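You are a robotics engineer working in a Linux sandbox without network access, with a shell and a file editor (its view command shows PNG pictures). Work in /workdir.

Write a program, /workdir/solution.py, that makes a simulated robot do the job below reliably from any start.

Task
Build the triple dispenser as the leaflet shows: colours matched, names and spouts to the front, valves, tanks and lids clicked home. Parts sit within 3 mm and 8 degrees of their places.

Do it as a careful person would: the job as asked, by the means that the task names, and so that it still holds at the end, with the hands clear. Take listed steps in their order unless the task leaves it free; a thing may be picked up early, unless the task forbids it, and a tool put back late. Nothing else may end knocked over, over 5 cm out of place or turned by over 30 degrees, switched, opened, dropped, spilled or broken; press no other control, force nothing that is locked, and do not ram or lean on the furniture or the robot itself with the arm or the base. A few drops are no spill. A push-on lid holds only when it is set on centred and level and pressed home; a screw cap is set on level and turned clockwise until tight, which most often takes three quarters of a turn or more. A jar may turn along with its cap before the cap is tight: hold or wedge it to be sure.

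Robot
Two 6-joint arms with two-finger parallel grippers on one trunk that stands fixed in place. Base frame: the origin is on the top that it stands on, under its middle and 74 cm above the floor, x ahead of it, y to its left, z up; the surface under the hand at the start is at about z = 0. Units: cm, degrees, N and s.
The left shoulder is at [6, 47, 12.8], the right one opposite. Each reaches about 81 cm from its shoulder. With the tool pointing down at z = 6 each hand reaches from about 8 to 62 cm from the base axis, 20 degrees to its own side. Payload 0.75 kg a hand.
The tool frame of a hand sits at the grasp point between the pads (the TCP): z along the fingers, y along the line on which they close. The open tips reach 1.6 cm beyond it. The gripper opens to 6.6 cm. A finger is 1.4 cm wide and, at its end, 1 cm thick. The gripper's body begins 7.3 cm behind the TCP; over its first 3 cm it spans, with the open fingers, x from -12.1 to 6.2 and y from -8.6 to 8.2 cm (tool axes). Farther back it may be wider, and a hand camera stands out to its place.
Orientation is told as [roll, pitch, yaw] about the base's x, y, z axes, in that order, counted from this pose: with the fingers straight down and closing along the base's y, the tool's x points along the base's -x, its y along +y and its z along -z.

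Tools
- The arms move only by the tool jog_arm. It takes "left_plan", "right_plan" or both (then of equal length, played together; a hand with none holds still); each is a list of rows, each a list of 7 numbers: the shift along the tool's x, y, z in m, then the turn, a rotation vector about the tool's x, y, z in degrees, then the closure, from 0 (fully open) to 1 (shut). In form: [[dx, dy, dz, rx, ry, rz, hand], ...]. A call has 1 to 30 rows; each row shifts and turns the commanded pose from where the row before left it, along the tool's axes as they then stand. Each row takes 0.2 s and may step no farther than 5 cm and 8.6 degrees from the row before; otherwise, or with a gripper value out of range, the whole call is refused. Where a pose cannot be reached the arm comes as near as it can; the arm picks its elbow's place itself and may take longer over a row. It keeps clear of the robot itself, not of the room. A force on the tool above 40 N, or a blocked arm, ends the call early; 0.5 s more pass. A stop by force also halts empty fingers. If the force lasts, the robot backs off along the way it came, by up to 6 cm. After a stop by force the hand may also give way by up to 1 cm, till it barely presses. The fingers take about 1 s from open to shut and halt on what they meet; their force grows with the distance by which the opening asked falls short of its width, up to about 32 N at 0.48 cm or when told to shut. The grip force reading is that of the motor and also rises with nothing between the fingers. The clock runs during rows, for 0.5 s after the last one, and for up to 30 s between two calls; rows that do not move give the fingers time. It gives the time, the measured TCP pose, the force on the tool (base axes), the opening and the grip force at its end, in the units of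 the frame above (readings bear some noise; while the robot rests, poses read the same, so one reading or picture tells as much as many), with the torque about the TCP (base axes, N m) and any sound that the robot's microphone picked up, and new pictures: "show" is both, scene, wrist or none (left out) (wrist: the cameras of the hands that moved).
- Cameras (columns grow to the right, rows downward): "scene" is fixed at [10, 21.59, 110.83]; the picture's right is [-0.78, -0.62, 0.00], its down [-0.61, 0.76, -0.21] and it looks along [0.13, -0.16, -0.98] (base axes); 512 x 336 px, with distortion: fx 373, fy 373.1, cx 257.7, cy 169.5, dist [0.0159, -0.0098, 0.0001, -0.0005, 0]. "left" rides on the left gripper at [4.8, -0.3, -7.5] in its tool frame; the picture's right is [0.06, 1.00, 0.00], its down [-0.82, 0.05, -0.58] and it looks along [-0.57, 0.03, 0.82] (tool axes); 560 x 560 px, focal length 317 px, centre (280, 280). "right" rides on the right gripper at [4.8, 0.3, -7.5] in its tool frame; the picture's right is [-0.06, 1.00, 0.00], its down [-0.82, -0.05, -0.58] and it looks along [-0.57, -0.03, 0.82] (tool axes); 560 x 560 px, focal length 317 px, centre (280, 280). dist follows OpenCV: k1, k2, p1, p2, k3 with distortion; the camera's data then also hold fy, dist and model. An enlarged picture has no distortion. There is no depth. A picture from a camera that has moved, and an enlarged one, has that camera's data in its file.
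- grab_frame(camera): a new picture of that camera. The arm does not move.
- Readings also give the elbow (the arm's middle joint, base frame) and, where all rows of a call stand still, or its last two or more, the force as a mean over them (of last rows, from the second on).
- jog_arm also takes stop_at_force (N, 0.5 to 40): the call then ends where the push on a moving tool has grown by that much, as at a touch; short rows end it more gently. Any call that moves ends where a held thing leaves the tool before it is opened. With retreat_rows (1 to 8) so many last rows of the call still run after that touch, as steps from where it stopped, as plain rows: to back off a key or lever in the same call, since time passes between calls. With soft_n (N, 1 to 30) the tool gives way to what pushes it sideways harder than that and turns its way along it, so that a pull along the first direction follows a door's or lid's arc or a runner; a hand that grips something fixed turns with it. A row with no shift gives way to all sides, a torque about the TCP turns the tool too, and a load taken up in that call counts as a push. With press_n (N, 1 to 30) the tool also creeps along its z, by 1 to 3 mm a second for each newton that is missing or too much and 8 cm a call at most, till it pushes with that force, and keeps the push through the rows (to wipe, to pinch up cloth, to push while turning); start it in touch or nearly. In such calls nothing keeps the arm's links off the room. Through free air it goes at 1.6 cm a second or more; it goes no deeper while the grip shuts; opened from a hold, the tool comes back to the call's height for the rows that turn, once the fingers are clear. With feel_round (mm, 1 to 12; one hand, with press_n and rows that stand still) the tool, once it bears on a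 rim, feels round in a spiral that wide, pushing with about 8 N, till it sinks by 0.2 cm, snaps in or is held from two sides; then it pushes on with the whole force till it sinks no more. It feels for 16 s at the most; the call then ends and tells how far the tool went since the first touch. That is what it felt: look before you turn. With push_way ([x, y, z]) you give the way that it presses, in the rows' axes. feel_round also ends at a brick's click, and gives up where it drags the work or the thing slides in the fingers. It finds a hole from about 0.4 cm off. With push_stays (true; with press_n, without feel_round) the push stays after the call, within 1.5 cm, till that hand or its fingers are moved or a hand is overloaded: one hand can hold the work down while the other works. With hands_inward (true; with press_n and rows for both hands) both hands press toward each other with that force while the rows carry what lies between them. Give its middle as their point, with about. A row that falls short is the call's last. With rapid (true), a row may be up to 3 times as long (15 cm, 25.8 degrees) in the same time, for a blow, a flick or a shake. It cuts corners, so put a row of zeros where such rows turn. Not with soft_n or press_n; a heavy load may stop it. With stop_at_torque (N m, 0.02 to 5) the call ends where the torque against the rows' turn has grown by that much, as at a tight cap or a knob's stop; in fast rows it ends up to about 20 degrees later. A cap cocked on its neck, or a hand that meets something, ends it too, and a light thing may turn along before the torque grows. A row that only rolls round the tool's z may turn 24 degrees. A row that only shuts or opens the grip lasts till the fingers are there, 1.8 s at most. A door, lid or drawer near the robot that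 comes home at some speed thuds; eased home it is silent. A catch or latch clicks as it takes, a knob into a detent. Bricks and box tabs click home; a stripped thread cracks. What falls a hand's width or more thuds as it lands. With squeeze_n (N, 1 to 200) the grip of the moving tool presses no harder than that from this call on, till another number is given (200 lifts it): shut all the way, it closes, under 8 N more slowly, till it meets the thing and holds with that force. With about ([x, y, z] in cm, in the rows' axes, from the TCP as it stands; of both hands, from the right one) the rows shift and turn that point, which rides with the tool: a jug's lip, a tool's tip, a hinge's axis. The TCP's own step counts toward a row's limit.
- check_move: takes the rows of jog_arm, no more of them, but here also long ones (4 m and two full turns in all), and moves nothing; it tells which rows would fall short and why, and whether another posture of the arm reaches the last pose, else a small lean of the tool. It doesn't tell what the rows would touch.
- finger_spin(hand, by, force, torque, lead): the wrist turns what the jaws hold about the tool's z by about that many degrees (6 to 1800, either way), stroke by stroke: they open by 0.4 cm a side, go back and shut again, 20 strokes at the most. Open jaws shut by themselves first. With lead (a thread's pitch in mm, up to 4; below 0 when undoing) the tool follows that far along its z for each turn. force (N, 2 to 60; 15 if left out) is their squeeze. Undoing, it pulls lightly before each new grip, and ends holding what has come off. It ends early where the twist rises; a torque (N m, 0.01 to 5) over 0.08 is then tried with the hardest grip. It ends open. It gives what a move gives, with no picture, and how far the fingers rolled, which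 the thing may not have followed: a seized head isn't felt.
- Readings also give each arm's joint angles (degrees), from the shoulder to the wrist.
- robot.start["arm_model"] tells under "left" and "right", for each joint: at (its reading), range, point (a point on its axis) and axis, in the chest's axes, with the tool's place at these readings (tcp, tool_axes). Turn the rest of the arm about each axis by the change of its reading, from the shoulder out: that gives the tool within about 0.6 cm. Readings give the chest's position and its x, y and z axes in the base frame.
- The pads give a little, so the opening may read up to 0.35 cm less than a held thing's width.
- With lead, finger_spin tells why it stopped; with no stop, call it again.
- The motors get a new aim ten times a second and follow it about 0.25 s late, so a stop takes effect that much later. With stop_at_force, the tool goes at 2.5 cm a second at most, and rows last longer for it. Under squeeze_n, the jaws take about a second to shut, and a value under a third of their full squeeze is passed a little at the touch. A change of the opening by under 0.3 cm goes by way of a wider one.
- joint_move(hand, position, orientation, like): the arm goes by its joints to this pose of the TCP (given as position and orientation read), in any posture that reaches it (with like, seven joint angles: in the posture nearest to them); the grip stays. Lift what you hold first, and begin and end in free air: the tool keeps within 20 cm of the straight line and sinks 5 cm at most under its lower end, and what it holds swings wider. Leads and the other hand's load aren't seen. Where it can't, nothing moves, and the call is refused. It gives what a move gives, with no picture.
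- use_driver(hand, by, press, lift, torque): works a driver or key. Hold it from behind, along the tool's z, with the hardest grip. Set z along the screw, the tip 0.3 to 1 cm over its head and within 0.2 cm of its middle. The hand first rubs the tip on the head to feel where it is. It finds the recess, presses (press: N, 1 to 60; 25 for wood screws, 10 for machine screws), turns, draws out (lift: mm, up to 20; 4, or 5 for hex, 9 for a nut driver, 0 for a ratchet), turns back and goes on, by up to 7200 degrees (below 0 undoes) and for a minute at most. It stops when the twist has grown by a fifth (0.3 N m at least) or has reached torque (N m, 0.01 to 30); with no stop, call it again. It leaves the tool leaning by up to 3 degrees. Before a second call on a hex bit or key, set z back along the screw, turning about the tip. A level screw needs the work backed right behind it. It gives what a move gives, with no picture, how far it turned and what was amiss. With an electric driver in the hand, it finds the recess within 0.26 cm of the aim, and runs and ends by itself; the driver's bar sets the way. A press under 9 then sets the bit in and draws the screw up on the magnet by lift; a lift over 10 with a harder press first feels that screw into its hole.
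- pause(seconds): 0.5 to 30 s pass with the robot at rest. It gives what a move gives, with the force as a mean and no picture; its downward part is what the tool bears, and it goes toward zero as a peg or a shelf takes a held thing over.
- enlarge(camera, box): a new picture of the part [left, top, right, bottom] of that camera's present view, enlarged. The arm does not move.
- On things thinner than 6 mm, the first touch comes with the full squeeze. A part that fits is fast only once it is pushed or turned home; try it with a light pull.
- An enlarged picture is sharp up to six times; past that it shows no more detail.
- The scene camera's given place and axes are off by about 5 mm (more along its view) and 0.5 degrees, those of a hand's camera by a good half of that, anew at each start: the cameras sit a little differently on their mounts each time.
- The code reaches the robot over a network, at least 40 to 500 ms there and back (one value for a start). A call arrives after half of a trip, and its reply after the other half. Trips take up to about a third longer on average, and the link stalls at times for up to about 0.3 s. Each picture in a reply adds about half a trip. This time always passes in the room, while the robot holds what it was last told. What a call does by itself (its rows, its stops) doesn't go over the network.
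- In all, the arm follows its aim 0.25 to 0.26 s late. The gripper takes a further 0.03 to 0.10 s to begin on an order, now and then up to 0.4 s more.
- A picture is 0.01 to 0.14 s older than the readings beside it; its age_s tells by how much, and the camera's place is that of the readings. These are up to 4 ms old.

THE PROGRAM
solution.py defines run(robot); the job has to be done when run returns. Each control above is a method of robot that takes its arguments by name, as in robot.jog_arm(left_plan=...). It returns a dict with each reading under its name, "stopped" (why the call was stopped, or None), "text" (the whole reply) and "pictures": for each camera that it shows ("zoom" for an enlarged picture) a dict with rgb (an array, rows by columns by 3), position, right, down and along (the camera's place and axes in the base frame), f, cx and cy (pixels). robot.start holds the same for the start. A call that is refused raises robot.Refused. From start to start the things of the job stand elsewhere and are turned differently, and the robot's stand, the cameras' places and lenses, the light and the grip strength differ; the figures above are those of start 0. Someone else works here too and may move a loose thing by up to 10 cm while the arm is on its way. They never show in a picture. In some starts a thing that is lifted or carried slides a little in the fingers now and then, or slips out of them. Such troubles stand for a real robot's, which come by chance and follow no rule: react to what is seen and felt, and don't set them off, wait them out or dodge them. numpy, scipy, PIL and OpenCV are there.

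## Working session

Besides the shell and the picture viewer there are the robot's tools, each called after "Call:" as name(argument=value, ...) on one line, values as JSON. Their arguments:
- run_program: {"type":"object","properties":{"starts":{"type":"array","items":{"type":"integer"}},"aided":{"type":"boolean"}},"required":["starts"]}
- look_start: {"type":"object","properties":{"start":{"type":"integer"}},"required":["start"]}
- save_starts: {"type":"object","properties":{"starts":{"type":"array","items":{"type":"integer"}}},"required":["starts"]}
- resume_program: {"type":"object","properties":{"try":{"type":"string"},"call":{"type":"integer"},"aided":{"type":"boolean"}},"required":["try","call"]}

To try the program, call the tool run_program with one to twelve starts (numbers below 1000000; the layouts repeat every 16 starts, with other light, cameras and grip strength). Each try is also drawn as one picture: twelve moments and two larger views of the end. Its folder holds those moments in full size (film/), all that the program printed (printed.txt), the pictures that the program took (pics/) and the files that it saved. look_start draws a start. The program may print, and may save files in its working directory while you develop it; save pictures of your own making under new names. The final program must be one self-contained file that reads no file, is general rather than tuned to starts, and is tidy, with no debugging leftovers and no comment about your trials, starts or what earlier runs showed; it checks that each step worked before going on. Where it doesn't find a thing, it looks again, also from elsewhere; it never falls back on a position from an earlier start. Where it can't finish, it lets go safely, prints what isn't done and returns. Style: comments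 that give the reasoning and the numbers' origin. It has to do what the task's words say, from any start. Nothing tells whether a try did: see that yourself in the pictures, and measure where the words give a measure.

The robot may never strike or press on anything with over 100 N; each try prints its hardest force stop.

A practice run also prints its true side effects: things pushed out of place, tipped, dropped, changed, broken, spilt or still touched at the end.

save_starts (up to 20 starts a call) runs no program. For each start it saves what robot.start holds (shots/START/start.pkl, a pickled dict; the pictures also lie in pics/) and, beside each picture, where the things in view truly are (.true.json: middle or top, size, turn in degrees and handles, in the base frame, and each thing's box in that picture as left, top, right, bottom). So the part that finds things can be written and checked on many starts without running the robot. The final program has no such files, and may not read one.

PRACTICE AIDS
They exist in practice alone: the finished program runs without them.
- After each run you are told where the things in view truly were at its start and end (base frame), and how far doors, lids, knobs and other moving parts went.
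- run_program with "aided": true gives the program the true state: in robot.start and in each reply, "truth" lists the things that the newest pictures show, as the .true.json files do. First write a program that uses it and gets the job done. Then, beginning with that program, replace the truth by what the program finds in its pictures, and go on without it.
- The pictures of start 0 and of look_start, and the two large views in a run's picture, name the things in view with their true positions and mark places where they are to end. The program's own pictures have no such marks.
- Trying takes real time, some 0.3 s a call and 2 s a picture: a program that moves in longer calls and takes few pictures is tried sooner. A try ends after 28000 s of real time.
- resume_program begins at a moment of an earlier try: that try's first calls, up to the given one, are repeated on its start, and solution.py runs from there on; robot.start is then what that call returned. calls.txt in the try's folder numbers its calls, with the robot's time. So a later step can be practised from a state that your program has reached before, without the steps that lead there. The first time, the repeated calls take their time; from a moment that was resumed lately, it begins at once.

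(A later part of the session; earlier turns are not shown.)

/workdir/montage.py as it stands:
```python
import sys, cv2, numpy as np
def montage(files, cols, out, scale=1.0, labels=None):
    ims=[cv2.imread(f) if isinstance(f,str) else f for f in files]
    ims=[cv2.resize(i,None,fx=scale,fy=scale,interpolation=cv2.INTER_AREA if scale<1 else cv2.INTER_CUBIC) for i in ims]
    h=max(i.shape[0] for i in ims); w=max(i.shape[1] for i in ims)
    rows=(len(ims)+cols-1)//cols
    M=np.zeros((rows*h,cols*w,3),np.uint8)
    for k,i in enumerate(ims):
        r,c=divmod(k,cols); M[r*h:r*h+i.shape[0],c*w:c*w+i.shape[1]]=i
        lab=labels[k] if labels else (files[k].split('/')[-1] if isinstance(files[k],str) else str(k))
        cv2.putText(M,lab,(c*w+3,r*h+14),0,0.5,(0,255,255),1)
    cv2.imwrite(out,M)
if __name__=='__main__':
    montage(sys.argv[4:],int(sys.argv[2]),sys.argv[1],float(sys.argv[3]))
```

```bash
cd /workdir; cat src/40_arm.py
```

```text
# ---------------------------------------------------------------------------
# The arms. Joints: waist, shoulder, elbow, forearm roll, wrist pitch, tool
# roll. Link lengths and ranges are those of robot.start["arm_model"].
# ---------------------------------------------------------------------------

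SHOULDERS = {"left": np.array([6.0, 47.0, 12.8]), "right": np.array([6.0, -47.0, 12.8])}
UPPER_ARM, FOREARM, HAND = np.array([6.0, 0.0, 30.0]), 30.0, 19.97
JOINT_AXES = (2, 1, 1, 2, 1, 2)
DOWN = frame(rotation=np.diag([-1.0, 1.0, -1.0]))    # the tool at roll = pitch = yaw = 0


class Trouble(Exception):
    """A step did not go as meant, and may be tried again."""


def links(q, side):
    """The frame of each joint after it has turned, and last the tool's."""
    pose, frames = frame(SHOULDERS[side]), []
    offsets = (0, 0, 0), (0, 0, 0), UPPER_ARM, (0, 0, FOREARM), (0, 0, 0), (0, 0, 0)
    for angle, axis, offset in zip(q, JOINT_AXES, offsets):
        pose = pose @ frame(offset, rot(np.eye(3)[axis] * angle))
        frames.append(pose)
    return frames + [pose @ shift(z=HAND)]


def forward(q, side):
    return links(q, side)[-1]


def jacobian(q, side):
    """The tool's twist, in its own axes, for a degree of each joint."""
    *joints, tool = links(q, side)
    return np.array([adjoint(inv(tool) @ joint)[:, 3 + axis] for joint, axis in zip(joints, JOINT_AXES)]).T


def inverse(pose, side):
    """The joint angles for a tool pose, elbow up, or None beyond the reach."""
    x, y, z = pose[:3, 3] - HAND * pose[:3, 2] - SHOULDERS[side]
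    upper, span = norm(UPPER_ARM), norm((x, y, z))
    bend = (span ** 2 - upper ** 2 - FOREARM ** 2) / (2 * upper * FOREARM)
    if abs(bend) >= 1:
        return None
    bend, crook = np.arccos(bend), np.arctan2(UPPER_ARM[0], UPPER_ARM[2])
    lean = np.arctan2(np.hypot(x, y), z) - np.arctan2(FOREARM * np.sin(bend), upper + FOREARM * np.cos(bend))
    arm = np.degrees([np.arctan2(y, x), lean - crook, bend + crook])
    rest = (rot((0, 0, arm[0])) @ rot((0, arm[1] + arm[2], 0))).T @ pose[:3, :3]
    return np.r_[arm, np.degrees([np.arctan2(rest[1, 2], rest[0, 2]), np.arccos(np.clip(rest[2, 2], -1, 1)),
                                  np.arctan2(rest[2, 1], -rest[2, 0])])]


def lifted(pose, height, side):
    """The joints that hold the tool this much higher. Where that is out of
    reach, the hand leans back towards its shoulder just as far as needed."""
    outward = (pose[:3, 3] - SHOULDERS[side]) * (1, 1, 0)
    axis = np.cross(outward, (0, 0, 1)) / norm(outward)
    for lean in range(0, 64, 4):
        q = inverse(frame(pose[:3, 3] + (0, 0, height), rot(axis * lean) @ pose[:3, :3]), side)
        if q is not None and q[2] > 24 and q[4] < 123 and abs(q[5]) < 171:
            return q
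    return None


def picture_pose(picture):
    axes = np.c_[picture["right"], picture["down"], picture["along"]]
    return frame(picture["position"], Rotation.from_matrix(axes).as_matrix())


def read_pose(reading, side):
    turned = Rotation.from_euler("xyz", reading[side + "_orientation"], degrees=True)
    return frame(reading[side + "_position"], turned.as_matrix()) @ DOWN


class Calibration:
    """A Kalman filter for what the readings do not tell: the dispenser's place
    (x, y, z, heading) and, for each arm, the offsets of its joints, their
    momentary play and how its camera sits on the hand."""

    BASE = slice(0, 4)
    OFFSETS = {"left": slice(4, 10), "right": slice(22, 28)}
    PLAY = {"left": slice(10, 16), "right": slice(28, 34)}
    MOUNT = {"left": slice(16, 22), "right": slice(34, 40)}
    PLAY_SIGMA = np.array([0.1, 0.12, 0.12, 0.2, 0.2, 0.2])

    def __init__(self):
        # Most of the 2 to 6 degrees that a hand is off come from its wrist.
        arm = [1.0, 1.0, 1.0, 2.8, 2.0, 2.5, *self.PLAY_SIGMA, 0.25, 0.25, 0.35, 0.3, 0.3, 0.3]
        self.state, self.cov = np.zeros(40), spread(3, 3, 0.2, 3, *arm, *arm)

    def base(self):
        return shift(*self.state[:3]) @ turn(z=self.state[3])

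    def offsets(self, side):
        return self.state[self.OFFSETS[side]] + self.state[self.PLAY[side]]

    def moved(self, side, travel):
        """The play of a joint is partly forgotten as the arm moves."""
        keep = np.ones(40)
        keep[self.PLAY[side]] = np.exp(-(np.abs(travel) + 0.3 * np.abs(travel).max()) / 25 - 0.01)
        self.state *= keep
        self.cov *= np.outer(keep, keep)
        self.cov[self.PLAY[side], self.PLAY[side]] += np.diag((1 - keep[self.PLAY[side]] ** 2) * self.PLAY_SIGMA ** 2)

    def update(self, expect, fit, own):
        """Takes in a fit. `expect()` gives the pose that the state predicts for
        it and how that changes with the state; `own` is the covariance of what
        the state does not cover."""
        weight = fit.information @ np.linalg.inv(np.eye(6) + own @ fit.information)
        before = self.state.copy()
        for _ in range(3):
            pose, slopes = expect()
            gain = self.cov @ slopes.T @ np.linalg.solve(np.eye(6) + weight @ slopes @ self.cov @ slopes.T, weight)
            self.state = before + gain @ (untwist(inv(pose) @ fit.pose) + slopes @ (self.state - before))
        self.cov -= gain @ slopes @ self.cov
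        self.cov = (self.cov + self.cov.T) / 2


class Arm:
    """One arm. Poses are true ones, as far as the calibration knows them; `q`
    are the joint angles as read and `command` those that the motors aim at."""

    # Weight keeps each joint this far from its aim, before it is measured.
    SAG = np.array([0.0, -0.45, -0.1, 0.0, 0.0, 0.0])
    # Torque for a degree between aim and joint, in N cm.
    STIFFNESS = np.array([300.0, 560.0, 470.0, 150.0, 130.0, 40.0])
    # In a steady descent the force reading wavers by about 1 N; a rise of this much is a touch.
    TOUCH = 2.5

    def __init__(self, robot, side, calibration, sounds):
        self.robot, self.side, self.calibration, self.sounds = robot, side, calibration, sounds
        self.q, self.closure = inverse(read_pose(robot.start, side), side), 0.0
        self.take(robot.start)
        self.sag, self.way = self.SAG.copy(), np.zeros(6)
        self.drag = self.force      # what friction alone shows as an upward force on the way down
        self.command = self.q + self.sag
        self.nominal_mount = inv(read_pose(robot.start, side)) @ picture_pose(robot.start["pictures"][side])

    def take(self, reply):
        self.opening = reply[self.side + "_grip_width"]
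        self.force = (reply.get(self.side + "_mean force") or reply[self.side + "_contact_force"])[2]
        self.sounds += re.findall("snap|pop", reply.get("heard") or "")
        self.is_read_at(read_pose(reply, self.side))

    def is_read_at(self, pose):
        q = inverse(pose, self.side)
        self.calibration.moved(self.side, q - self.q)
        self.q = q

    def true_joints(self):
        return self.q + self.calibration.offsets(self.side)

    def pose(self):
        return forward(self.true_joints(), self.side)

    def mount(self):
        return self.nominal_mount @ twist(self.calibration.state[Calibration.MOUNT[self.side]])

    def camera(self):
        return self.pose() @ self.mount()

    def joints_for(self, pose):
        q = inverse(pose, self.side)
        if q is None:
            raise Trouble(f"the {self.side} hand does not reach that far")
        return q - self.calibration.offsets(self.side)

    def levers(self, point):
        """How a degree of each joint shifts this point of the tool and turns the tool, in the robot's axes."""
        axes = self.pose()[:3, :3]
        return adjoint(frame(-axes @ point, axes)) @ jacobian(self.true_joints(), self.side)

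    def band(self, q):
        """How far friction keeps each joint behind its aim; the shoulder's grows with its load."""
        reach = norm((forward(q, self.side)[:3, 3] - SHOULDERS[self.side])[:2])
        return np.array([0.06, 0.35 + 0.0165 * reach, 0.48, 0.14, 0.26, 0.17])

    def steps(self, postures):
        """The rows from each of these postures to the next."""
        poses = [forward(q, self.side) for q in postures]
        changes = [untwist(inv(a) @ b) for a, b in zip(poses, poses[1:])]
        return [[*(change[:3] / 100).tolist(), *change[3:].tolist(), self.closure] for change in changes]

    def rows(self, commands):
        """Rows that lead the aim through these joint angles, evenly in each
        joint, and at most nine tenths of the longest allowed."""
        rows = []
        for command in commands:
            count = int(np.abs(command - self.command).max() / 10) + 1
            while True:
                more = self.steps(np.linspace(self.command, command, count + 1))
                size = max(max(norm(row[:3]) / 0.045, norm(row[3:6]) / 7.7) for row in more)
                if size <= 1:
                    break
                count = max(count + 1, int(count * size))
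            rows, self.command = rows + more, command
        return rows

    def still(self, count):
        return [[0, 0, 0, 0, 0, 0, self.closure]] * count

    def send(self, rows):
        """Plays rows. If they are cut short, the robot aims at where it stands."""
        for first in range(0, len(rows), 30):
            reply = self.robot.jog_arm(**{self.side + "_plan": rows[first:first + 30]})
            self.take(reply)
            short = re.search("out of reach.*", reply["text"])
            if reply["stopped"] or short:
                self.command, self.sag, self.way = self.q.copy(), self.SAG.copy(), np.zeros(6)
                raise Trouble(f"the {self.side} arm ended early: {reply['stopped'] or short.group()}")

    def may_go(self, pose):
        """Whether the robot's guard against meeting itself lets the hand come down to a pose."""
        postures = np.linspace(self.command, self.joints_for(shift(z=4) @ pose), 5)
        rows = self.steps([*postures, self.joints_for(pose)])
        return "robot's body" not in self.robot.check_move(**{self.side + "_plan": rows})["text"]

    def follow(self, waypoints):
        """Moves through joint waypoints, leading each joint by its friction."""
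        commands, last, start = [], self.q, self.q
        for q in waypoints:
            self.way = np.where(np.abs(q - last) > 0.03, np.sign(q - last), self.way)
            commands.append(q + self.sag + self.way * self.band(q))
            last = q
        self.send(self.rows(commands) + self.still(2))
        if np.abs(last - self.q).max() > 3:
            # That is more than friction or weight can do: the aim is not where it was thought to be.
            self.command = self.command + self.q - last
        else:
            # A joint that has moved lies at the edge of its band, which shows its sag.
            # The waist bears no weight, so what it is off by is mostly chance.
            self.sag += (np.abs(self.q - start) > 0.12) * (last - self.q) * (0.3, 0.8, 0.8, 0.6, 0.6, 0.6)

    def line(self, goal):
        """Moves the tool straight to a pose, at about 12 cm a second."""
        start = self.pose()
        change = untwist(inv(start) @ goal)
        count = int(max(norm(change[:3]) / 2.5, norm(change[3:]) / 4)) + 1
        self.follow([self.joints_for(start @ twist(change * k / count)) for k in range(1, count + 1)])

    def rise(self, height):
        q = lifted(self.pose(), height, self.side)
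        if q is None:
            raise Trouble(f"the {self.side} hand cannot go up")
        self.line(forward(q, self.side))

    def nudge(self, step):
        """Adds a little to the aim. Joints that go on the way they went keep
        their friction, so this is far more exact than a fresh aim would be."""
        self.way = np.where(np.abs(step) > 0.03, np.sign(step), self.way)
        self.send(self.rows([self.command + step]) + self.still(2))

    def error(self, goal, point):
        """The shift of a point of the tool, and the turn, that are missing to a pose."""
        pose = self.pose()
        return np.r_[apply(goal, point) - apply(pose, point), rotvec(goal @ inv(pose))]

    def height(self, goal, point):
        return -self.error(goal, point)[2]

    def sinking(self, point):
        """The joint steps for a centimetre straight down."""
        return np.linalg.lstsq(self.levers(point), (0, 0, -1, 0, 0, 0), rcond=None)[0]

    def steering(self, goal, point, down, gain):
        """The joint steps that lower a point of the tool and make up `gain` of
        what else it is off. Shoulder and elbow stick for long once they turn
        back, so they are only hurried or held back, and the wrist does the rest."""
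        plain, weights = down * self.sinking(point), 1 / np.array([0.02, 0.02, 0.2, 0.4, 0.4, 0.3])
        wish = gain * self.error(goal, point) * (1, 1, 0, 0.7, 0.7, 0.7)
        most = np.r_[0.6 * np.abs(plain[1:3]) + 1e-3, np.full(3, np.inf)]
        return plain + np.r_[0, lsq_linear(self.levers(point)[:, 1:] * weights[:, None], wish * weights, (-most, most)).x]

    def approach(self, goal, point, height):
        """Homes in on a goal while coming down through free air to this height
        over it. Strides of about 0.8 cm are long enough to break every joint loose."""
        for count in range(10):
            above = self.height(goal, point) - height
            if above < 0.2:
                return
            step = self.steering(goal, point, above / np.ceil(above / 0.95), 0.75)
            # The waist sticks and then jumps, so it is only told where it belongs.
            step[0] = self.joints_for(goal)[0] + self.sag[0] - self.command[0]
            self.nudge(step)
            if count and self.force > self.drag + 3 * self.TOUCH:
                break
            self.drag = max(self.drag, self.force) if count else self.force
        raise Trouble(f"the {self.side} hand met something on its way down")

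    def lower(self, goal, point, height, stride, gain=0.0):
        """Goes on down after an approach. Gives False if the tool comes to bear
        on something, or a catch takes, before it is at this height."""
        snaps = self.sounds.count("snap")
        for _ in range(20):
            before = self.height(goal, point)
            if before < height + 0.08:
                return True
            down = min(stride, before - height)
            self.nudge(self.steering(goal, point, down, gain))
            missed = down - before + self.height(goal, point)
            if self.sounds.count("snap") > snaps:
                break
            if self.force - self.drag > self.TOUCH * (1 if missed > 0.4 * down else 3):
                # While the arm is held up, the soft wrist goes on and pushes sideways; that is taken back.
                self.nudge(-max(missed, 0) * self.sinking(point))
                break
        return False

    def press(self, point, done, most):
        """Pushes straight down at a point of the tool until done(), with up to
        `most` newtons. An aim deep in the work would wind up the wrist and lever
        the column over, so a step is mostly the joints' torques for 1.8 N, and
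        only for the rest the little way that a catch gives."""
        step = 0.05 * self.sinking(point) - 1.8 * np.degrees(self.levers(point)[2]) / self.STIFFNESS
        for _ in range(most):
            if done() or self.force > self.drag + most:
                break
            self.nudge(step)
        return done()

    def tap(self, point, done, most):
        """The same for a point as high as the shoulder. There the shoulder alone moves it
        straight down, and up again, so that no other joint can slip and drag it sideways."""
        shoulder = np.eye(6)[1]
        for _ in range(16):
            if done() or self.force > self.drag + most:
                break
            self.nudge(shoulder * min(0.1 / -self.levers(point)[2, 1], 0.14))
        self.nudge(-shoulder * (2 * self.band(self.q)[1] + 2.0))

    def grip(self, opening):
        self.closure = float(np.clip(1 - opening / 6.6, 0, 1))
        self.send(self.still(3))
```

```bash
cd /workdir; cat src/60_plan.py; ls runs | tail -14; ls runs/035_start96 | head -30; for s in 96 98 99 101 104 106; do grep "fit .* seated" runs/035_start$s/detail.txt | tail -1; done
```

```text
# ---------------------------------------------------------------------------
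# Planning: where a hand fits, how it takes a part, and the way there.
# ---------------------------------------------------------------------------

TIP = 1.6          # the finger tips reach this far beyond the TCP


@functools.cache
def hand_points(opening):
    """Points all over the hand, in the tool's axes; the sizes come from the
    task's description and from pictures of the other hand."""
    def skin(xs, ys, zs, spacing):
        grid = np.stack(np.meshgrid(*[np.linspace(a, b, int(abs(b - a) / spacing) + 2) for a, b in (xs, ys, zs)]), -1)
        keep = np.ones(grid.shape[:3], bool)
        keep[1:-1, 1:-1, 1:-1] = False
        return grid[keep]

    points = [skin(both(2.5), both(8.5), (-10.4, -7.4), 2.2),          # finger rail
              skin((4, 6.3), both(1.2), (-9.7, -7.4), 2),              # camera
              skin((-12.5, -6.5), both(2.7), (-14.5, -9.6), 2.5),      # block opposite the camera
              skin((-4.3, 3.5), both(3.5), (-23, -10.4), 3)]           # wrist
    for z in np.r_[np.arange(TIP, -2, -0.6), -3, -3.9, -4.7, -5.6, -6.5]:
        half, outer = (np.interp(-z, (-TIP, 1.5, 3, 3.9, 4.7, 7), sizes)
                       for sizes in ((0.7, 1.35, 2.1, 3, 3.1, 2.1), (1, 1.5, 2.1, 2.7, 3, 3)))
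        points.append([(x, side * (opening / 2 + y), z) for x in (-half, 0, half) for y in (0.1, outer) for side in (-1, 1)])
    return np.concatenate(points)


class Room:
    """The things that an arm has to keep clear of. `guard` gives the added cost
    of a hand's pose for coming close to the robot itself."""

    FAR = 4.0

    def __init__(self, things, guard):
        self.solids, self.guard = [], guard
        for thing in things:
            for solid in thing.solids:
                corners, normals = apply(thing.pose, solid.corners), solid.planes[:, :3] @ thing.pose[:3, :3].T
                self.solids.append((corners.min(0), corners.max(0), normals, solid.planes[:, 3] - normals @ thing.pose[:3, 3]))
        self.low, self.high = (np.array([solid[k] for solid in self.solids]) for k in (0, 1))

    def distance(self, points, radius=0.0):
        """How near balls round these points come to any thing, up to FAR."""
        least, margin = self.FAR, self.FAR + radius
        for k in np.flatnonzero(((points.max(0) > self.low - margin) & (points.min(0) < self.high + margin)).all(1)):
            low, high, normals, offsets = self.solids[k]
            near = points[((points > low - margin) & (points < high + margin)).all(1)]
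            if len(near):
                least = min(least, (near @ normals.T + offsets).max(1).min() - radius)
        return least

    def clearance(self, q, side, points):
        """The least distance of the arm, with these points on its tool, from
        any thing, and the height of the lowest of the points."""
        _, shoulder, elbow, wrist, _, _, tool = links(q, side)
        points = apply(tool, points)
        limbs = np.r_[np.linspace(shoulder[:3, 3], elbow[:3, 3], 7)[4:], np.linspace(elbow[:3, 3], wrist[:3, 3], 8)]
        return np.array([min(self.distance(points), self.distance(limbs, 3.5)), points[:, 2].min()])


def posture_cost(q):
    """How awkward a posture is, or infinity outside the range that is used:
    the joints' limits less a margin, with elbow and wrist kept well bent."""
    if q is None or (q < (-120, -90, 27, -110, 20, -169)).any() or (q > (120, 66, 165, 110, 120, 169)).any():
        return np.inf
    return max(0, 48 - q[2]) / 12 + max(0, 40 - q[4]) / 15 + max(0, abs(q[5]) - 150) / 15


# Carried things pass over the tallest loose part (8 cm), wherever it may have been moved.
CRUISE = 9.5


def ladder(room, side, pose, points):
    """The postures that lift the tool from a pose in steps of 1.5 cm, as far as there is room, each
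    with the height of the tool's lowest point. Where it gets tight, the tool edges sideways."""
    rungs, needed = [], -np.inf
    for height in np.arange(0, 32, 1.5):
        best = -np.inf, None, None, None
        for step in ((0, 0), (0.6, 0), (-0.6, 0), (0, 0.6), (0, -0.6))[:5 if rungs else 1]:
            q = lifted(shift(*step) @ pose, height, side) if best[0] < 0.8 else None
            if q is not None and not (rungs and np.abs(q - rungs[-1][0]).max() > 40):
                gap, lowest = room.clearance(q, side, points)
                if gap > max(needed, best[0] + 0.1):
                    best = gap, q, lowest, shift(*step) @ pose
        gap, q, lowest, pose = best
        if q is None:
            break
        needed = needed if rungs else min(gap - 0.25, 0.45)
        rungs.append((q, lowest))
    return rungs


def passable(room, side, postures, points, strict):
    """Whether the way through these postures keeps 1.8 cm from everything. Unless
    `strict`, it may begin and end with less, if that grows quickly from there."""
    way = np.concatenate([np.linspace(a, b, int(np.abs(b - a) @ (0.5, 0.5, 0.4, 0.2, 0.2, 0.1)) + 2)
                          for a, b in zip(postures, postures[1:])])
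    needed = np.tile((1.8, CRUISE - 1), (len(way), 1))
    for k in () if strict else (0, len(way) - 1):
        growth = np.outer(np.abs(np.arange(len(way)) - k) - 2, (0.12, 0.3))
        needed = np.minimum(needed, room.clearance(way[k], side, points) + growth)
    return all((room.clearance(q, side, points) > least).all() for q, least in zip(way, needed))


# Shoulder, elbow, forearm roll and wrist of two high postures, 28 and 16 cm out.
DRAWN_IN = (-14, 88, 0, 105), (-36, 104, 0, 110)


def find_path(room, side, start, goal, points):
    """Joint waypoints from one pose to another: straight up, across, straight down. The crossing
    is at the lowest height that leaves room all round; failing that, the arm draws in to turn."""
    ladders = [ladder(room, side, pose, points) for pose in (start, goal)]
    if not all(ladders):
        return None
    for drawn, strict, level in itertools.product((None, *DRAWN_IN), (True, False), np.arange(CRUISE, 34, 2.0)):
        tops = [next((k for k, (_, lowest) in enumerate(rungs) if lowest >= level), len(rungs) - 1) for rungs in ladders]
        up, down = ([q for q, _ in rungs[:top + 1]] for rungs, top in zip(ladders, tops))
        between = [np.r_[q[0], drawn, q[5]] for q in (up[-1], down[-1])] if drawn else []
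        if passable(room, side, [up[-1], *between, down[-1]], points, strict):
            return up[:0:-2][::-1] + between + down[:0:-2] + down[:1]
    return None


# How each kind of part is taken: how far behind the tips it is pinched and how
# high the tips are on it. They stay above the rim or the tank that it goes into.
Hold = collections.namedtuple("Hold", "depth height")
HOLDS = {"plate": Hold(0.65, 1.1), "valve": Hold(1.0, 1.2), "seal": Hold(0.35, 0.22),
         "tank": Hold(1.2, 5.3), "strainer": Hold(0.45, 2.08), "lid": Hold(0.8, 0.55)}
# The hand's turns on a part that is not round, and their costs. A valve is taken by its sides,
# clear of its push bar; a plate by its faces, or by its ends where the hand has to lean that way.
GRASP_YAWS = {"plate": {90: 0.0, 270: 0.0, 0: 2.0, 180: 2.0}, "valve": {0: 0.0, 180: 0.0}}
TILTS = (0, -8, 8, -16, 16, -24, 24, -32, 32, -40, 40)
HOVER = 4.0        # a hand waits this far above a place to look at it

Move = collections.namedtuple("Move", "cost side tilt grasp goal")
NO_MOVE = Move(np.inf, None, None, None, None)


def grasp(kind, yaw, tilt):
    """The tool's pose in the part's axes; the hand tilts about the closing line."""
    hold = HOLDS[kind]
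    height = hold.height + hold.depth * np.cos(np.radians(tilt)) + 0.7 * abs(np.sin(np.radians(tilt)))
    return shift(z=height) @ turn(z=yaw) @ turn(y=tilt) @ DOWN @ shift(z=hold.depth - TIP)


def width(part, tool):
    """The part's width between the fingers of a tool posed in its axes."""
    return np.ptp(part.solids[0].corners @ tool[:3, 1])


def gape(part, tool):
    """How wide the fingers are before they take the part and after they let it go."""
    return round(min(width(part, tool) + 2.4, 6.6), 1)


def station_cost(room, side, pose, opening, limit=np.inf):
    """The cost of bringing the hand straight down to a pose, or infinity from
    `limit` on. At the very end the tips are meant to come close to things."""
    points, cost, gap = hand_points(opening), 0.0, Room.FAR
    for height in (0, 1.1, HOVER):
        q = inverse(shift(z=height) @ pose, side)
        cost = max(cost, posture_cost(q))
        if cost + 2.5 * max(0, 1.3 - gap) >= limit:
            return np.inf
        distance, lowest = room.clearance(q, side, points)
        gap = min(gap, distance if height else apply(pose, points[points[:, 2] < -2.5])[:, 2].min() - 0.6)
        if min(gap, distance) < 0.15 or lowest < -0.1:
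            return np.inf
    return cost + 2.5 * max(0, 1.3 - gap)


def best_move(room, part, pose, goal, sides=tuple(SHOULDERS)):
    """The best way for one hand to take a part from a pose to a goal. A round
    part may be taken, and set down, with the hand turned any way."""
    turns, best = GRASP_YAWS.get(part.kind, {None: 0.0}), NO_MOVE
    for tilt, side, turned in itertools.product(TILTS, sides, turns):
        cost = abs(tilt) / 12 + turns[turned] + 1.5 * part.failures[side, tilt]
        if cost < best.cost:
            options = [grasp(part.kind, yaw, tilt) for yaw in (range(0, 360, 20) if turned is None else [turned])]
            opening = gape(part, options[0])
            setting, set_down = best_station(room, side, goal, options, opening, best.cost - cost)
            taking, taken = best_station(room, side, pose, options, opening, best.cost - cost - setting)
            if cost + setting + taking < best.cost:
                best = Move(cost + setting + taking, side, tilt, taken, goal @ set_down @ inv(taken))
    return best


def best_station(room, side, pose, grasps, opening, limit):
    """The least cost under `limit` of holding a part at a pose, and which of these grasps has it."""
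    best = np.inf, None
    for option in sorted(grasps, key=lambda option: turn_cost(pose @ option, side)):
        cost = turn_cost(pose @ option, side)
        if cost < min(limit, best[0]):
            cost += station_cost(room, side, pose @ option, opening, min(limit, best[0]) - cost)
        if cost < min(limit, best[0]):
            cost += room.guard(side, pose @ option)
        if cost < min(limit, best[0]):
            best = cost, option
    return best


def turn_cost(tool, side):
    """Other things being equal, the camera faces the shoulder, so the wrist turns least."""
    outward = (tool[:3, 3] - SHOULDERS[side])[:2]
    return 0.15 * (1 + tool[:2, 0] @ outward / norm(outward))


# Setting a part down on the way, and taking it anew, is worth this much awkwardness.
RELAY = 4.0


def best_relay(room, later, part, goal):
    """The move to a free place on the table from which a part best goes on to its
    goal, with the cost of both moves. `later` is the room as it will be by then."""
    first, second = best_move(room, part, part.pose, part.pose).side, best_move(later, part, goal, goal).side
    if not (first and second):
        return NO_MOVE

    def bother(place):
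        """A rough guess: arms work best 28 to 50 cm from their shoulders, and with room round the part."""
        reaches = [norm(place - SHOULDERS[side][:2]) for side in (first, second)]
        gap = later.distance(np.array([[*place, 0.5], [*place, 5]]), 4.0)
        return sum(max(0, reach - 50, 56 - 2 * reach) / 4 for reach in reaches) + 0.6 * (Room.FAR - gap) + 99 * (gap < 0.8)

    places, best = [], NO_MOVE
    for place in sorted(map(np.array, itertools.product(np.arange(13, 49, 1.5), np.arange(-27, 45, 1.5))), key=bother):
        if len(places) >= (5 if best.side else 15) or bother(place) > 50:
            break
        if all(norm(place - other) > 3.5 for other in places):
            places.append(place)
            x, y = place - SHOULDERS[second][:2]
            for yaw in range(0, 360, 90 if part.kind in GRASP_YAWS else 360):
                pose = shift(*place) @ turn(z=np.degrees(np.arctan2(y, x)) + yaw)
                onward = best_move(later, part, pose, goal, [second]).cost + RELAY
                move = best_move(room, part, part.pose, pose, [first]) if onward < best.cost else NO_MOVE
                if move.cost + onward < best.cost:
                    best = move._replace(cost=move.cost + onward)
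    return best
033_start2
034_start14
035_start101
035_start102
035_start103
035_start104
035_start106
035_start107
035_start110
035_start111
035_start96
035_start97
035_start98
035_start99
calls.txt
detail.txt
film
film.png
o001.jpg
o002.jpg
o003.jpg
o004.jpg
o005.jpg
o006.jpg
o007.jpg
o008.jpg
o009.jpg
o010.jpg
o011.jpg
o012.jpg
o013.jpg
o014.jpg
o015.jpg
o016.jpg
o017.jpg
o018.jpg
o019.jpg
o020.jpg
o021.jpg
o022.jpg
o023.jpg
o024.jpg
o025.jpg
o026.jpg
      fit 25 seated 2.8614752727743453 c102 22 0.09 [-0.01 -0.06 -0.30  2.64 -0.36 -0.04] [0.10 0.08 0.23]
      fit 16 seated 1.5292653132203393 c78 14 0.71 [ 0.22  0.04  0.16 -2.87  7.20  2.86] [0.07 0.10 0.19]
      fit 16 seated 1.2604720044068307 c76 35 0.86 [ 0.37 -0.02  0.55  1.74  5.29 -1.23] [0.02 0.10 0.12]
      fit 16 seated 1.6262621105860544 c75 48 0.88 [ 0.41 -0.08  0.86  4.04 -0.20 -1.40] [0.01 0.07 0.09]
      fit 27 seated 1.7548269901106628 c105 64 0.59 [ 0.31  0.00  0.83 -0.20 -1.70  0.54] [0.01 0.05 0.09]
      fit 16 seated 1.407091614935581 c77 55 0.51 [ 0.14 -0.01 -0.02  0.29  3.96  0.15] [0.07 0.10 0.18]
```

```bash
cd /workdir; python3 montage.py /tmp/m.png 3 1.0 runs/035_start96/o025.jpg runs/035_start98/o016.jpg runs/035_start99/o016.jpg runs/035_start101/o016.jpg runs/035_start104/o027.jpg runs/035_start106/o016.jpg; ls -la /tmp/m.png
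```

```text
-rw-r--r-- 1 agent agent 1905455 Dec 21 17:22 /tmp/m.png
```

View /tmp/m.png

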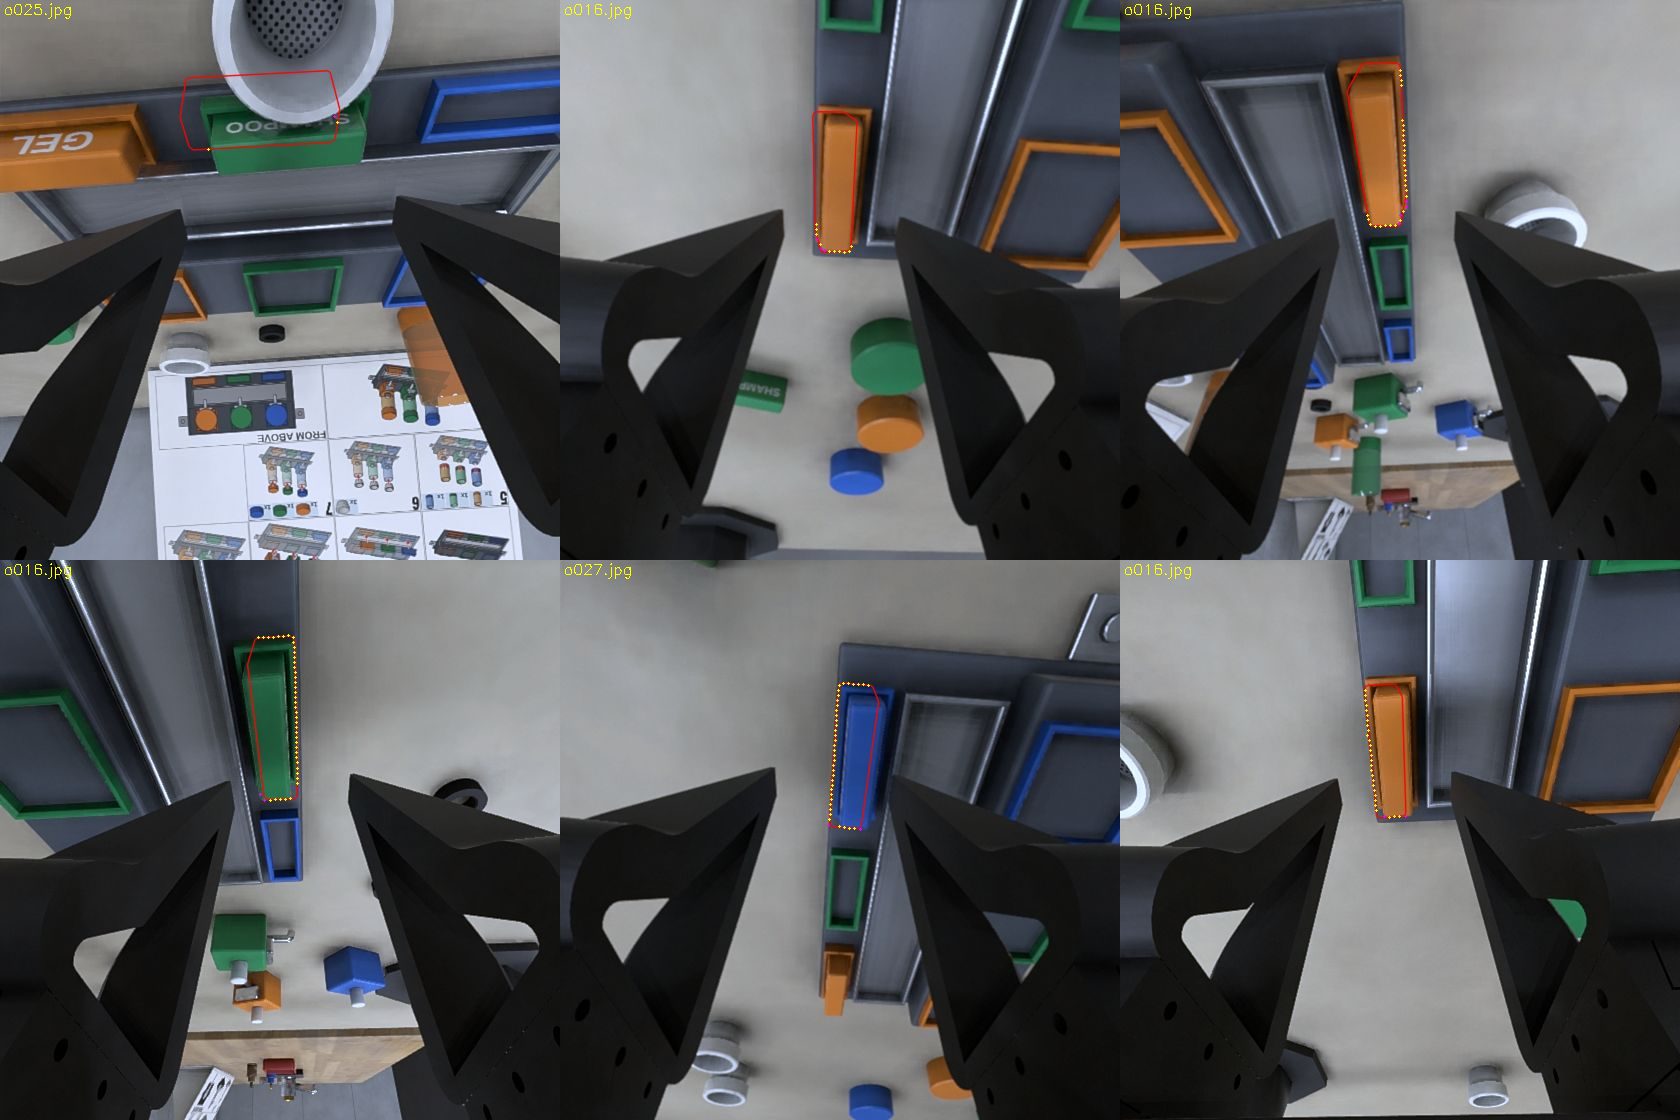

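```bash
cd /workdir; cat runs/035_start97/printed.txt | cut -c1-400; grep -v "^    c[0-9]" runs/035_start97/detail.txt | cut -c1-170 | head -70
```

```text
base [31.40  4.93 -0.02 -0.22] n 17 least 4 fronts? 3 t 85.9
Trying again: the orange plate is not where it was.
Trying again: the orange plate is not where it was.
CRASH AttributeError("'NoneType' object has no attribute 'look'")
g.pla r0 seat=1.2
owed 0 cpu 119
      fit 1 base True c3 522 0.93 [-0.05  0.03  0.23 -0.10 -1.01  0.65] [0.01 0.01 0.04]
      fit 2 base True c7 508 0.96 [ 0.04 -0.01 -0.12 -0.43 -0.08  0.03] [0.01 0.01 0.02]
      fit 3 base True c9 478 0.94 [ 0.01  0.05 -0.01  0.13  0.12  0.01] [0.01 0.01 0.03]
      fit 4 base True c11 584 0.95 [-0.01 -0.01 -0.07 -0.28  0.18  0.04] [0.01 0.01 0.02]
      fit 5 base True c29 499 0.91 [ 0.05  0.01 -0.11  0.17  0.04 -1.76] [0.01 0.01 0.03]
      fit 6 base True c31 465 0.93 [-0.03 -0.07  0.02 -0.22  0.26 -0.07] [0.01 0.02 0.03]
      fit 7 base True c33 556 0.93 [ 0.09 -0.00 -0.16  0.11  0.48  0.12] [0.01 0.01 0.01]
leaflet [array([51.71,  6.92])]
blue tank [40.60 32.95 -0.07] 0 54 True True
blue valve [25.36 49.36 -0.30] -144 51 True True
green tank [54.77 39.30 -0.07] 0 39 True True
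green valve [32.72 24.48 -0.16] 20 61 True True
orange tank [45.51 23.42  0.05] -5 64 True True
orange plate [ 27.97 -15.84   0.20] 28 4 False True
orange valve [23.11 34.53 -0.19] -20 72 True True
seal [39.45 12.51 -0.10] 0 22 True True
seal [28.73 42.22 -0.03] 0 17 True True
green lid [ 36.73 -16.03   0.05] 0 54 True True
seal [44.14 43.80 -0.07] 0 16 True True
blue plate [ 16.16 -18.52  -0.14] 29 24 False True
green plate [ 11.76 -29.99  -0.06] 24 11 False True
strainer [ 56.56 -20.21   0.29] 0 18 True True
strainer [ 44.23 -15.30   0.02] -1 46 True True
strainer [ 20.68 -26.28   0.03] -1 61 True True
green plate [33.75 23.35  0.02] 111 4 False False
blue lid [ 46.60 -33.40  -0.05] 1 41 True True
      fit 8 table c80 53 0.09 [ 0.18 -0.63 -0.11 -0.09 -0.06 -0.09] [0.30 0.18 0.26]
      fit 9 table c108 55 0.00 [0.00 0.00 0.00 0.00 0.00 0.00] [0.82 0.78 0.35]

== green plate [ 11.29 -30.05] right tilt 0 cost 0.0 -> green t271 c133 [ 72.68  44.25  58.96   0.00  76.79 -17.09]
      fit 10 table c136 54 1.00 [ 0.01  0.05 -0.08 -0.01 -0.01 -0.05] [0.01 0.04 0.12]
      fit 11 table c139 71 0.99 [-0.00  0.06 -0.07  0.01  0.04  0.02] [0.02 0.02 0.06]
  approach (0.6,) from [-0.31 -0.04  3.97 -0.08 -0.27  0.41]
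  lower [0.05 0.60 0.60] from [-0.05  0.00  0.61 -0.18 -0.16 -0.04] drag 3.0
      fit 12 held c147 74 0.86 [ 0.00 -0.00 -0.07  0.13  0.09 -0.29] [0.02 0.02 0.03]
      held moved [ 0.01 -0.00  0.07 -0.09 -0.13  0.29] w 1.31
      fit 13 base True c149 230 0.90 [-0.03 -0.04 -0.09 -0.09  0.12 -0.09] [0.01 0.01 0.03]
      fit 14 held c149 64 0.83 [ 0.01 -0.03  0.02 -0.06  0.03 -0.03] [0.02 0.02 0.03]
      held moved [ 0.02 -0.01 -0.02 -0.03  0.06  0.03] w 1.31
  approach (1.8,) from [-0.12 -0.25  3.05 -1.16  0.17 -0.16]
      fit 15 base True c152 196 0.96 [-0.01  0.02 -0.01 -0.24 -0.00 -0.07] [0.01 0.01 0.05]
      fit 16 held c152 166 0.89 [-0.02 -0.01  0.04  0.06  0.04  0.11] [0.02 0.01 0.02]
      held moved [ 0.01  0.01 -0.04 -0.04 -0.07 -0.11] w 1.31
  lower [0.70 0.37 0.60] from [-0.07 -0.06  1.67 -0.72  0.11 -0.02] drag 1.8
  lower [0.08 0.40] from [ 0.06 -0.00  0.37 -0.22  0.02 -0.02] drag 1.8
DONE g.pla r0 
      fit 17 base True c160 309 0.96 [-0.02  0.02 -0.01 -0.02  0.07  0.01] [0.01 0.01 0.03]
      fit 18 seated 1.2198297621868286 c160 40 0.85 [ 0.38  0.01  0.36 -0.19  0.79 -1.03] [0.01 0.09 0.17]
 = press_top green plate c160
      fit 19 base True c162 201 0.92 [ 0.04  0.01 -0.00 -0.01 -0.00  0.09] [0.01 0.01 0.04]
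  over right 0 [72.73 42.11 53.98  0.74 83.51 -5.68]
  approach (1.6,) from [-0.16  0.01  3.40  0.03 -0.03 -0.02]
  lower [0.50 0.37 0.40] from [ 0.01  0.01  1.60 -0.38 -0.23 -0.01] drag 2.2
  tap 3
  tapped
Traceback (most recent call last):
  File "solution.py", line 2092, in run
    try: job.build()
         ~~~~~~~~~^^
  File "solution.py", line 1974, in build
    self.persist(lambda: self.advance(kind), lambda: not self.open_columns(kind), 8)
    ~~~~~~~~~~~~^^^^^^^^^^^^^^^^^^^^^^^^^^^^^^^^^^^^^^^^^^^^^^^^^^^^^^^^^^^^^^^^^^^^
  File "solution.py", line 1959, in persist
    action()
    ~~~~~~^^
  File "solution.py", line 1974, in <lambda>
    self.persist(lambda: self.advance(kind), lambda: not self.open_columns(kind), 8)
                         ~~~~~~~~~~~~^^^^^^
  File "solution.py", line 1874, in advance
    self.settle(self.eyes[move.side], part)
```

```bash
cd /workdir; cat runs/035_start107/printed.txt | cut -c1-400; grep -v "^    c[0-9]" runs/035_start107/detail.txt | cut -c1-170 | head -36; ls shots | head -30
```

```text
base [36.82  9.83 -0.06 -0.50] n 17 least 13 fronts? 1 t 115.1
CRASH AttributeError("'NoneType' object has no attribute 'look'")
o.pla r0 x2 wedge1 seat=1.8
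owed 0 cpu 52
      fit 1 base True c3 434 0.92 [-0.04 -0.07 -0.44  0.62  2.48 -0.59] [0.02 0.02 0.04]
      fit 2 base True c7 524 0.94 [ 0.00  0.02  0.04 -0.26 -0.12 -0.12] [0.01 0.01 0.03]
      fit 3 base True c9 475 0.95 [-0.05  0.01 -0.05  0.22  0.24 -0.03] [0.01 0.01 0.03]
      fit 4 base True c11 572 0.94 [-0.04  0.00 -0.07 -0.08  0.24  0.12] [0.01 0.01 0.02]
      fit 5 base True c29 493 0.91 [-0.13 -0.51 -0.11  2.40  1.55 -2.02] [0.01 0.01 0.02]
      fit 6 base True c31 455 0.91 [-0.01 -0.03  0.01 -0.05 -0.13 -0.03] [0.01 0.02 0.03]
      fit 7 base True c33 398 0.89 [ 0.01 -0.04  0.07 -0.01  0.08  0.05] [0.01 0.03 0.04]
leaflet [array([59.34, 12.20])]
blue tank [54.95 39.82 -0.06] -6 42 True True
blue valve [30.61 49.92 -0.28] -133 45 True True
green valve [35.06 29.83 -0.17] 28 58 True True
orange tank [43.47 31.63 -0.11] 6 55 True True
seal [54.20  3.24 -0.06] 0 13 True True
seal [53.27 17.71 -0.08] 0 18 True True
strainer [16.45  1.78 -0.26] 2 74 True True
orange valve [33.50 39.79 -0.09] 8 46 True True
blue lid [55.31 39.69  0.31] -1 3 True False
green tank [47.11 50.30 -0.20] 0 40 True True
strainer [46.81  0.29 -0.18] 2 39 True True
blue plate [ 18.05 -23.57  -0.11] -121 37 True True
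green lid [ 36.27 -11.83   0.03] -1 52 True True
orange plate [ 24.84 -20.96  -0.03] 13 35 False True
blue lid [ 44.10 -36.24  -0.08] 0 44 True True
strainer [ 49.83 -17.08   0.12] 1 45 True True
strainer [46.21 -0.07  0.98] -9 12 True False
green plate [ 53.08 -25.85  -0.11] -80 26 True True
orange lid [ 42.05 -25.83   0.04] 0 45 True True

== orange plate [ 24.86 -20.74] right tilt 0 cost 0.3 -> orange t122 c50 [ 66.00  40.88  65.27   0.00  73.85 -23.50]
      fit 8 table c52 54 1.00 [ 0.00  0.05 -0.13  0.06  0.08  0.01] [0.02 0.04 0.11]
      fit 9 table c54 72 1.00 [-0.00  0.10 -0.11  0.03 -0.03 -0.03] [0.02 0.02 0.05]
  approach (0.6,) from [-0.08 -0.21  3.89 -0.04 -0.04 -0.01]
  lower [0.05 0.60 0.60] from [-0.00 -0.02  0.55  0.12  0.01 -0.21] drag 2.4
      fit 10 held c62 69 0.87 [ 0.01  0.02 -0.12  0.07 -0.00 -0.12] [0.02 0.02 0.03]
      held moved [-0.02 -0.01  0.12  0.00 -0.07  0.12] w 1.3
      fit 11 base True c64 241 0.90 [-0.02  0.04 -0.11 -0.04  0.10 -0.06] [0.01 0.01 0.05]
0
1
10
11
12
13
14
15
2
3
4
5
6
7
8
9
```

```bash
cd /workdir; ls shots/1 shots/1/pics; python3 - <<'E'
import json,glob
for f in sorted(glob.glob('shots/1/pics/*scene*.true.json')):
    d=json.load(open(f))
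    for t in (d if isinstance(d,list) else d.get('things',d)): print(t.get('name'),t.get('middle') or t.get('top'),t.get('turn'))
E
ls runs/035_start97/pics | head -80 | tr '\n' ' '; cat runs/035_start97/calls.txt | sed -n 1,60p | cut -c1-60
```

```text
shots/1:
pics
start.pkl

shots/1/pics:
000_left.json
000_left.png
000_left.true.json
000_right.json
000_right.png
000_right.true.json
000_scene.json
000_scene.png
000_scene.true.json
name plate None None
rubber seal None None
strainer None None
name plate None None
rubber seal None None
strainer None None
name plate None None
rubber seal None None
strainer None None
dosing valve None None
dispenser tank None None
tank lid None None
dosing valve None None
dispenser tank None None
tank lid None None
dosing valve None None
000_left.json 000_left.png 000_right.json 000_right.png 000_scene.json 000_scene.png 004_left.json 004_left.png 006_left.json 006_left.png 009_left.json 009_left.png 011_left.json 011_left.png 014_left.json 014_left.png 016_left.json 016_left.png 017_zoom.json 017_zoom.png 019_zoom.json 019_zoom.png 021_left.json 021_left.png 024_left.json 024_left.png 027_left.json 027_left.png 029_left.json 029_left.png 030_zoom.json 030_zoom.png 033_left.json 033_left.png 037_right.json 037_right.png 040_right.json 040_right.png 042_right.json 042_right.png 045_right.json 045_right.png 047_right.json 047_right.png 050_right.json 050_right.png 052_right.json 052_right.png 055_right.json 055_right.png 057_right.json 057_right.png 060_right.json 060_right.png 062_right.json 062_right.png 065_right.json 065_right.png 067_right.json 067_right.png 070_right.json 070_right.png 072_right.json 072_right.png 076_left.json 076_left.png 079_left.json 079_left.png 081_left.json 081_left.png 084_left.json 084_left.png 086_left.json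 086_left.png 089_left.json 089_left.png 092_left.json 092_left.png 093_zoom.json 093_zoom.png 1 4.5 s jog_arm
2 6.6 s jog_arm
3 6.7 s grab_frame
4 11.3 s jog_arm
5 11.3 s grab_frame
6 13.8 s jog_arm
7 13.9 s grab_frame
8 17.2 s jog_arm
9 17.3 s grab_frame
10 21.1 s jog_arm
11 21.2 s grab_frame
12 23.7 s jog_arm
13 23.8 s grab_frame
14 27.6 s enlarge
15 28.1 s enlarge
16 30.1 s jog_arm
17 30.2 s grab_frame
18 34.5 s jog_arm
19 34.5 s grab_frame
20 39.7 s jog_arm
21 39.8 s grab_frame
22 43.2 s jog_arm
23 43.3 s grab_frame
24 46.1 s enlarge
25 48.4 s jog_arm
26 48.5 s grab_frame
27 54.0 s jog_arm
28 58.4 s jog_arm
29 58.5 s grab_frame
30 61.0 s jog_arm
31 61.0 s grab_frame
32 65.5 s jog_arm
33 65.6 s grab_frame
34 68.2 s jog_arm
35 68.3 s grab_frame
36 71.8 s jog_arm
37 71.9 s grab_frame
38 75.5 s jog_arm
39 75.5 s grab_frame
40 79.8 s jog_arm
41 79.9 s grab_frame
42 82.6 s jog_arm
43 82.7 s grab_frame
44 85.9 s jog_arm
45 86.0 s grab_frame
46 90.2 s jog_arm
47 90.2 s grab_frame
48 93.5 s jog_arm
49 93.5 s grab_frame
50 96.6 s jog_arm
51 96.7 s grab_frame
52 100.8 s jog_arm
53 100.9 s grab_frame
54 103.3 s jog_arm
55 103.4 s grab_frame
56 106.9 s jog_arm
57 107.0 s grab_frame
58 110.5 s jog_arm
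59 113.7 s jog_arm
60 113.8 s grab_frame
```

```bash
cd /workdir; P=runs/035_start97/pics; python3 montage.py /tmp/m.png 4 0.75 $P/000_scene.png $P/045_right.png $P/047_right.png $P/050_right.png $P/052_right.png $P/055_right.png $P/057_right.png $P/060_right.png; head -c 600 shots/1/pics/000_scene.true.json
```

```text
{"time_s": 0.0, "things": [{"name": "name plate", "centre": [16.1, -18.5, 1.2], "size": [5.4, 1.4, 2.4], "yaw": 119.0, "tilt": 0, "foot_top_z": [0.0, 2.4], "box": [303, 220, 321, 226]}, {"name": "rubber seal", "centre": [39.6, 12.6, 0.5], "size": [2.6, 2.6, 0.9], "yaw": 169.0, "tilt": 0, "foot_top_z": [0.0, 0.9], "box": [262, 114, 269, 122]}, {"name": "strainer", "centre": [20.7, -26.2, 1.5], "size": [4.7, 4.7, 3.0], "yaw": -81.0, "tilt": 0, "foot_top_z": [0.0, 3.0], "box": [332, 215, 349, 231]}, {"name": "name plate", "centre": [11.8, -29.9, 1.2], "size": [5.4, 1.4, 2.4], "yaw": -66.0, "tilt"
```

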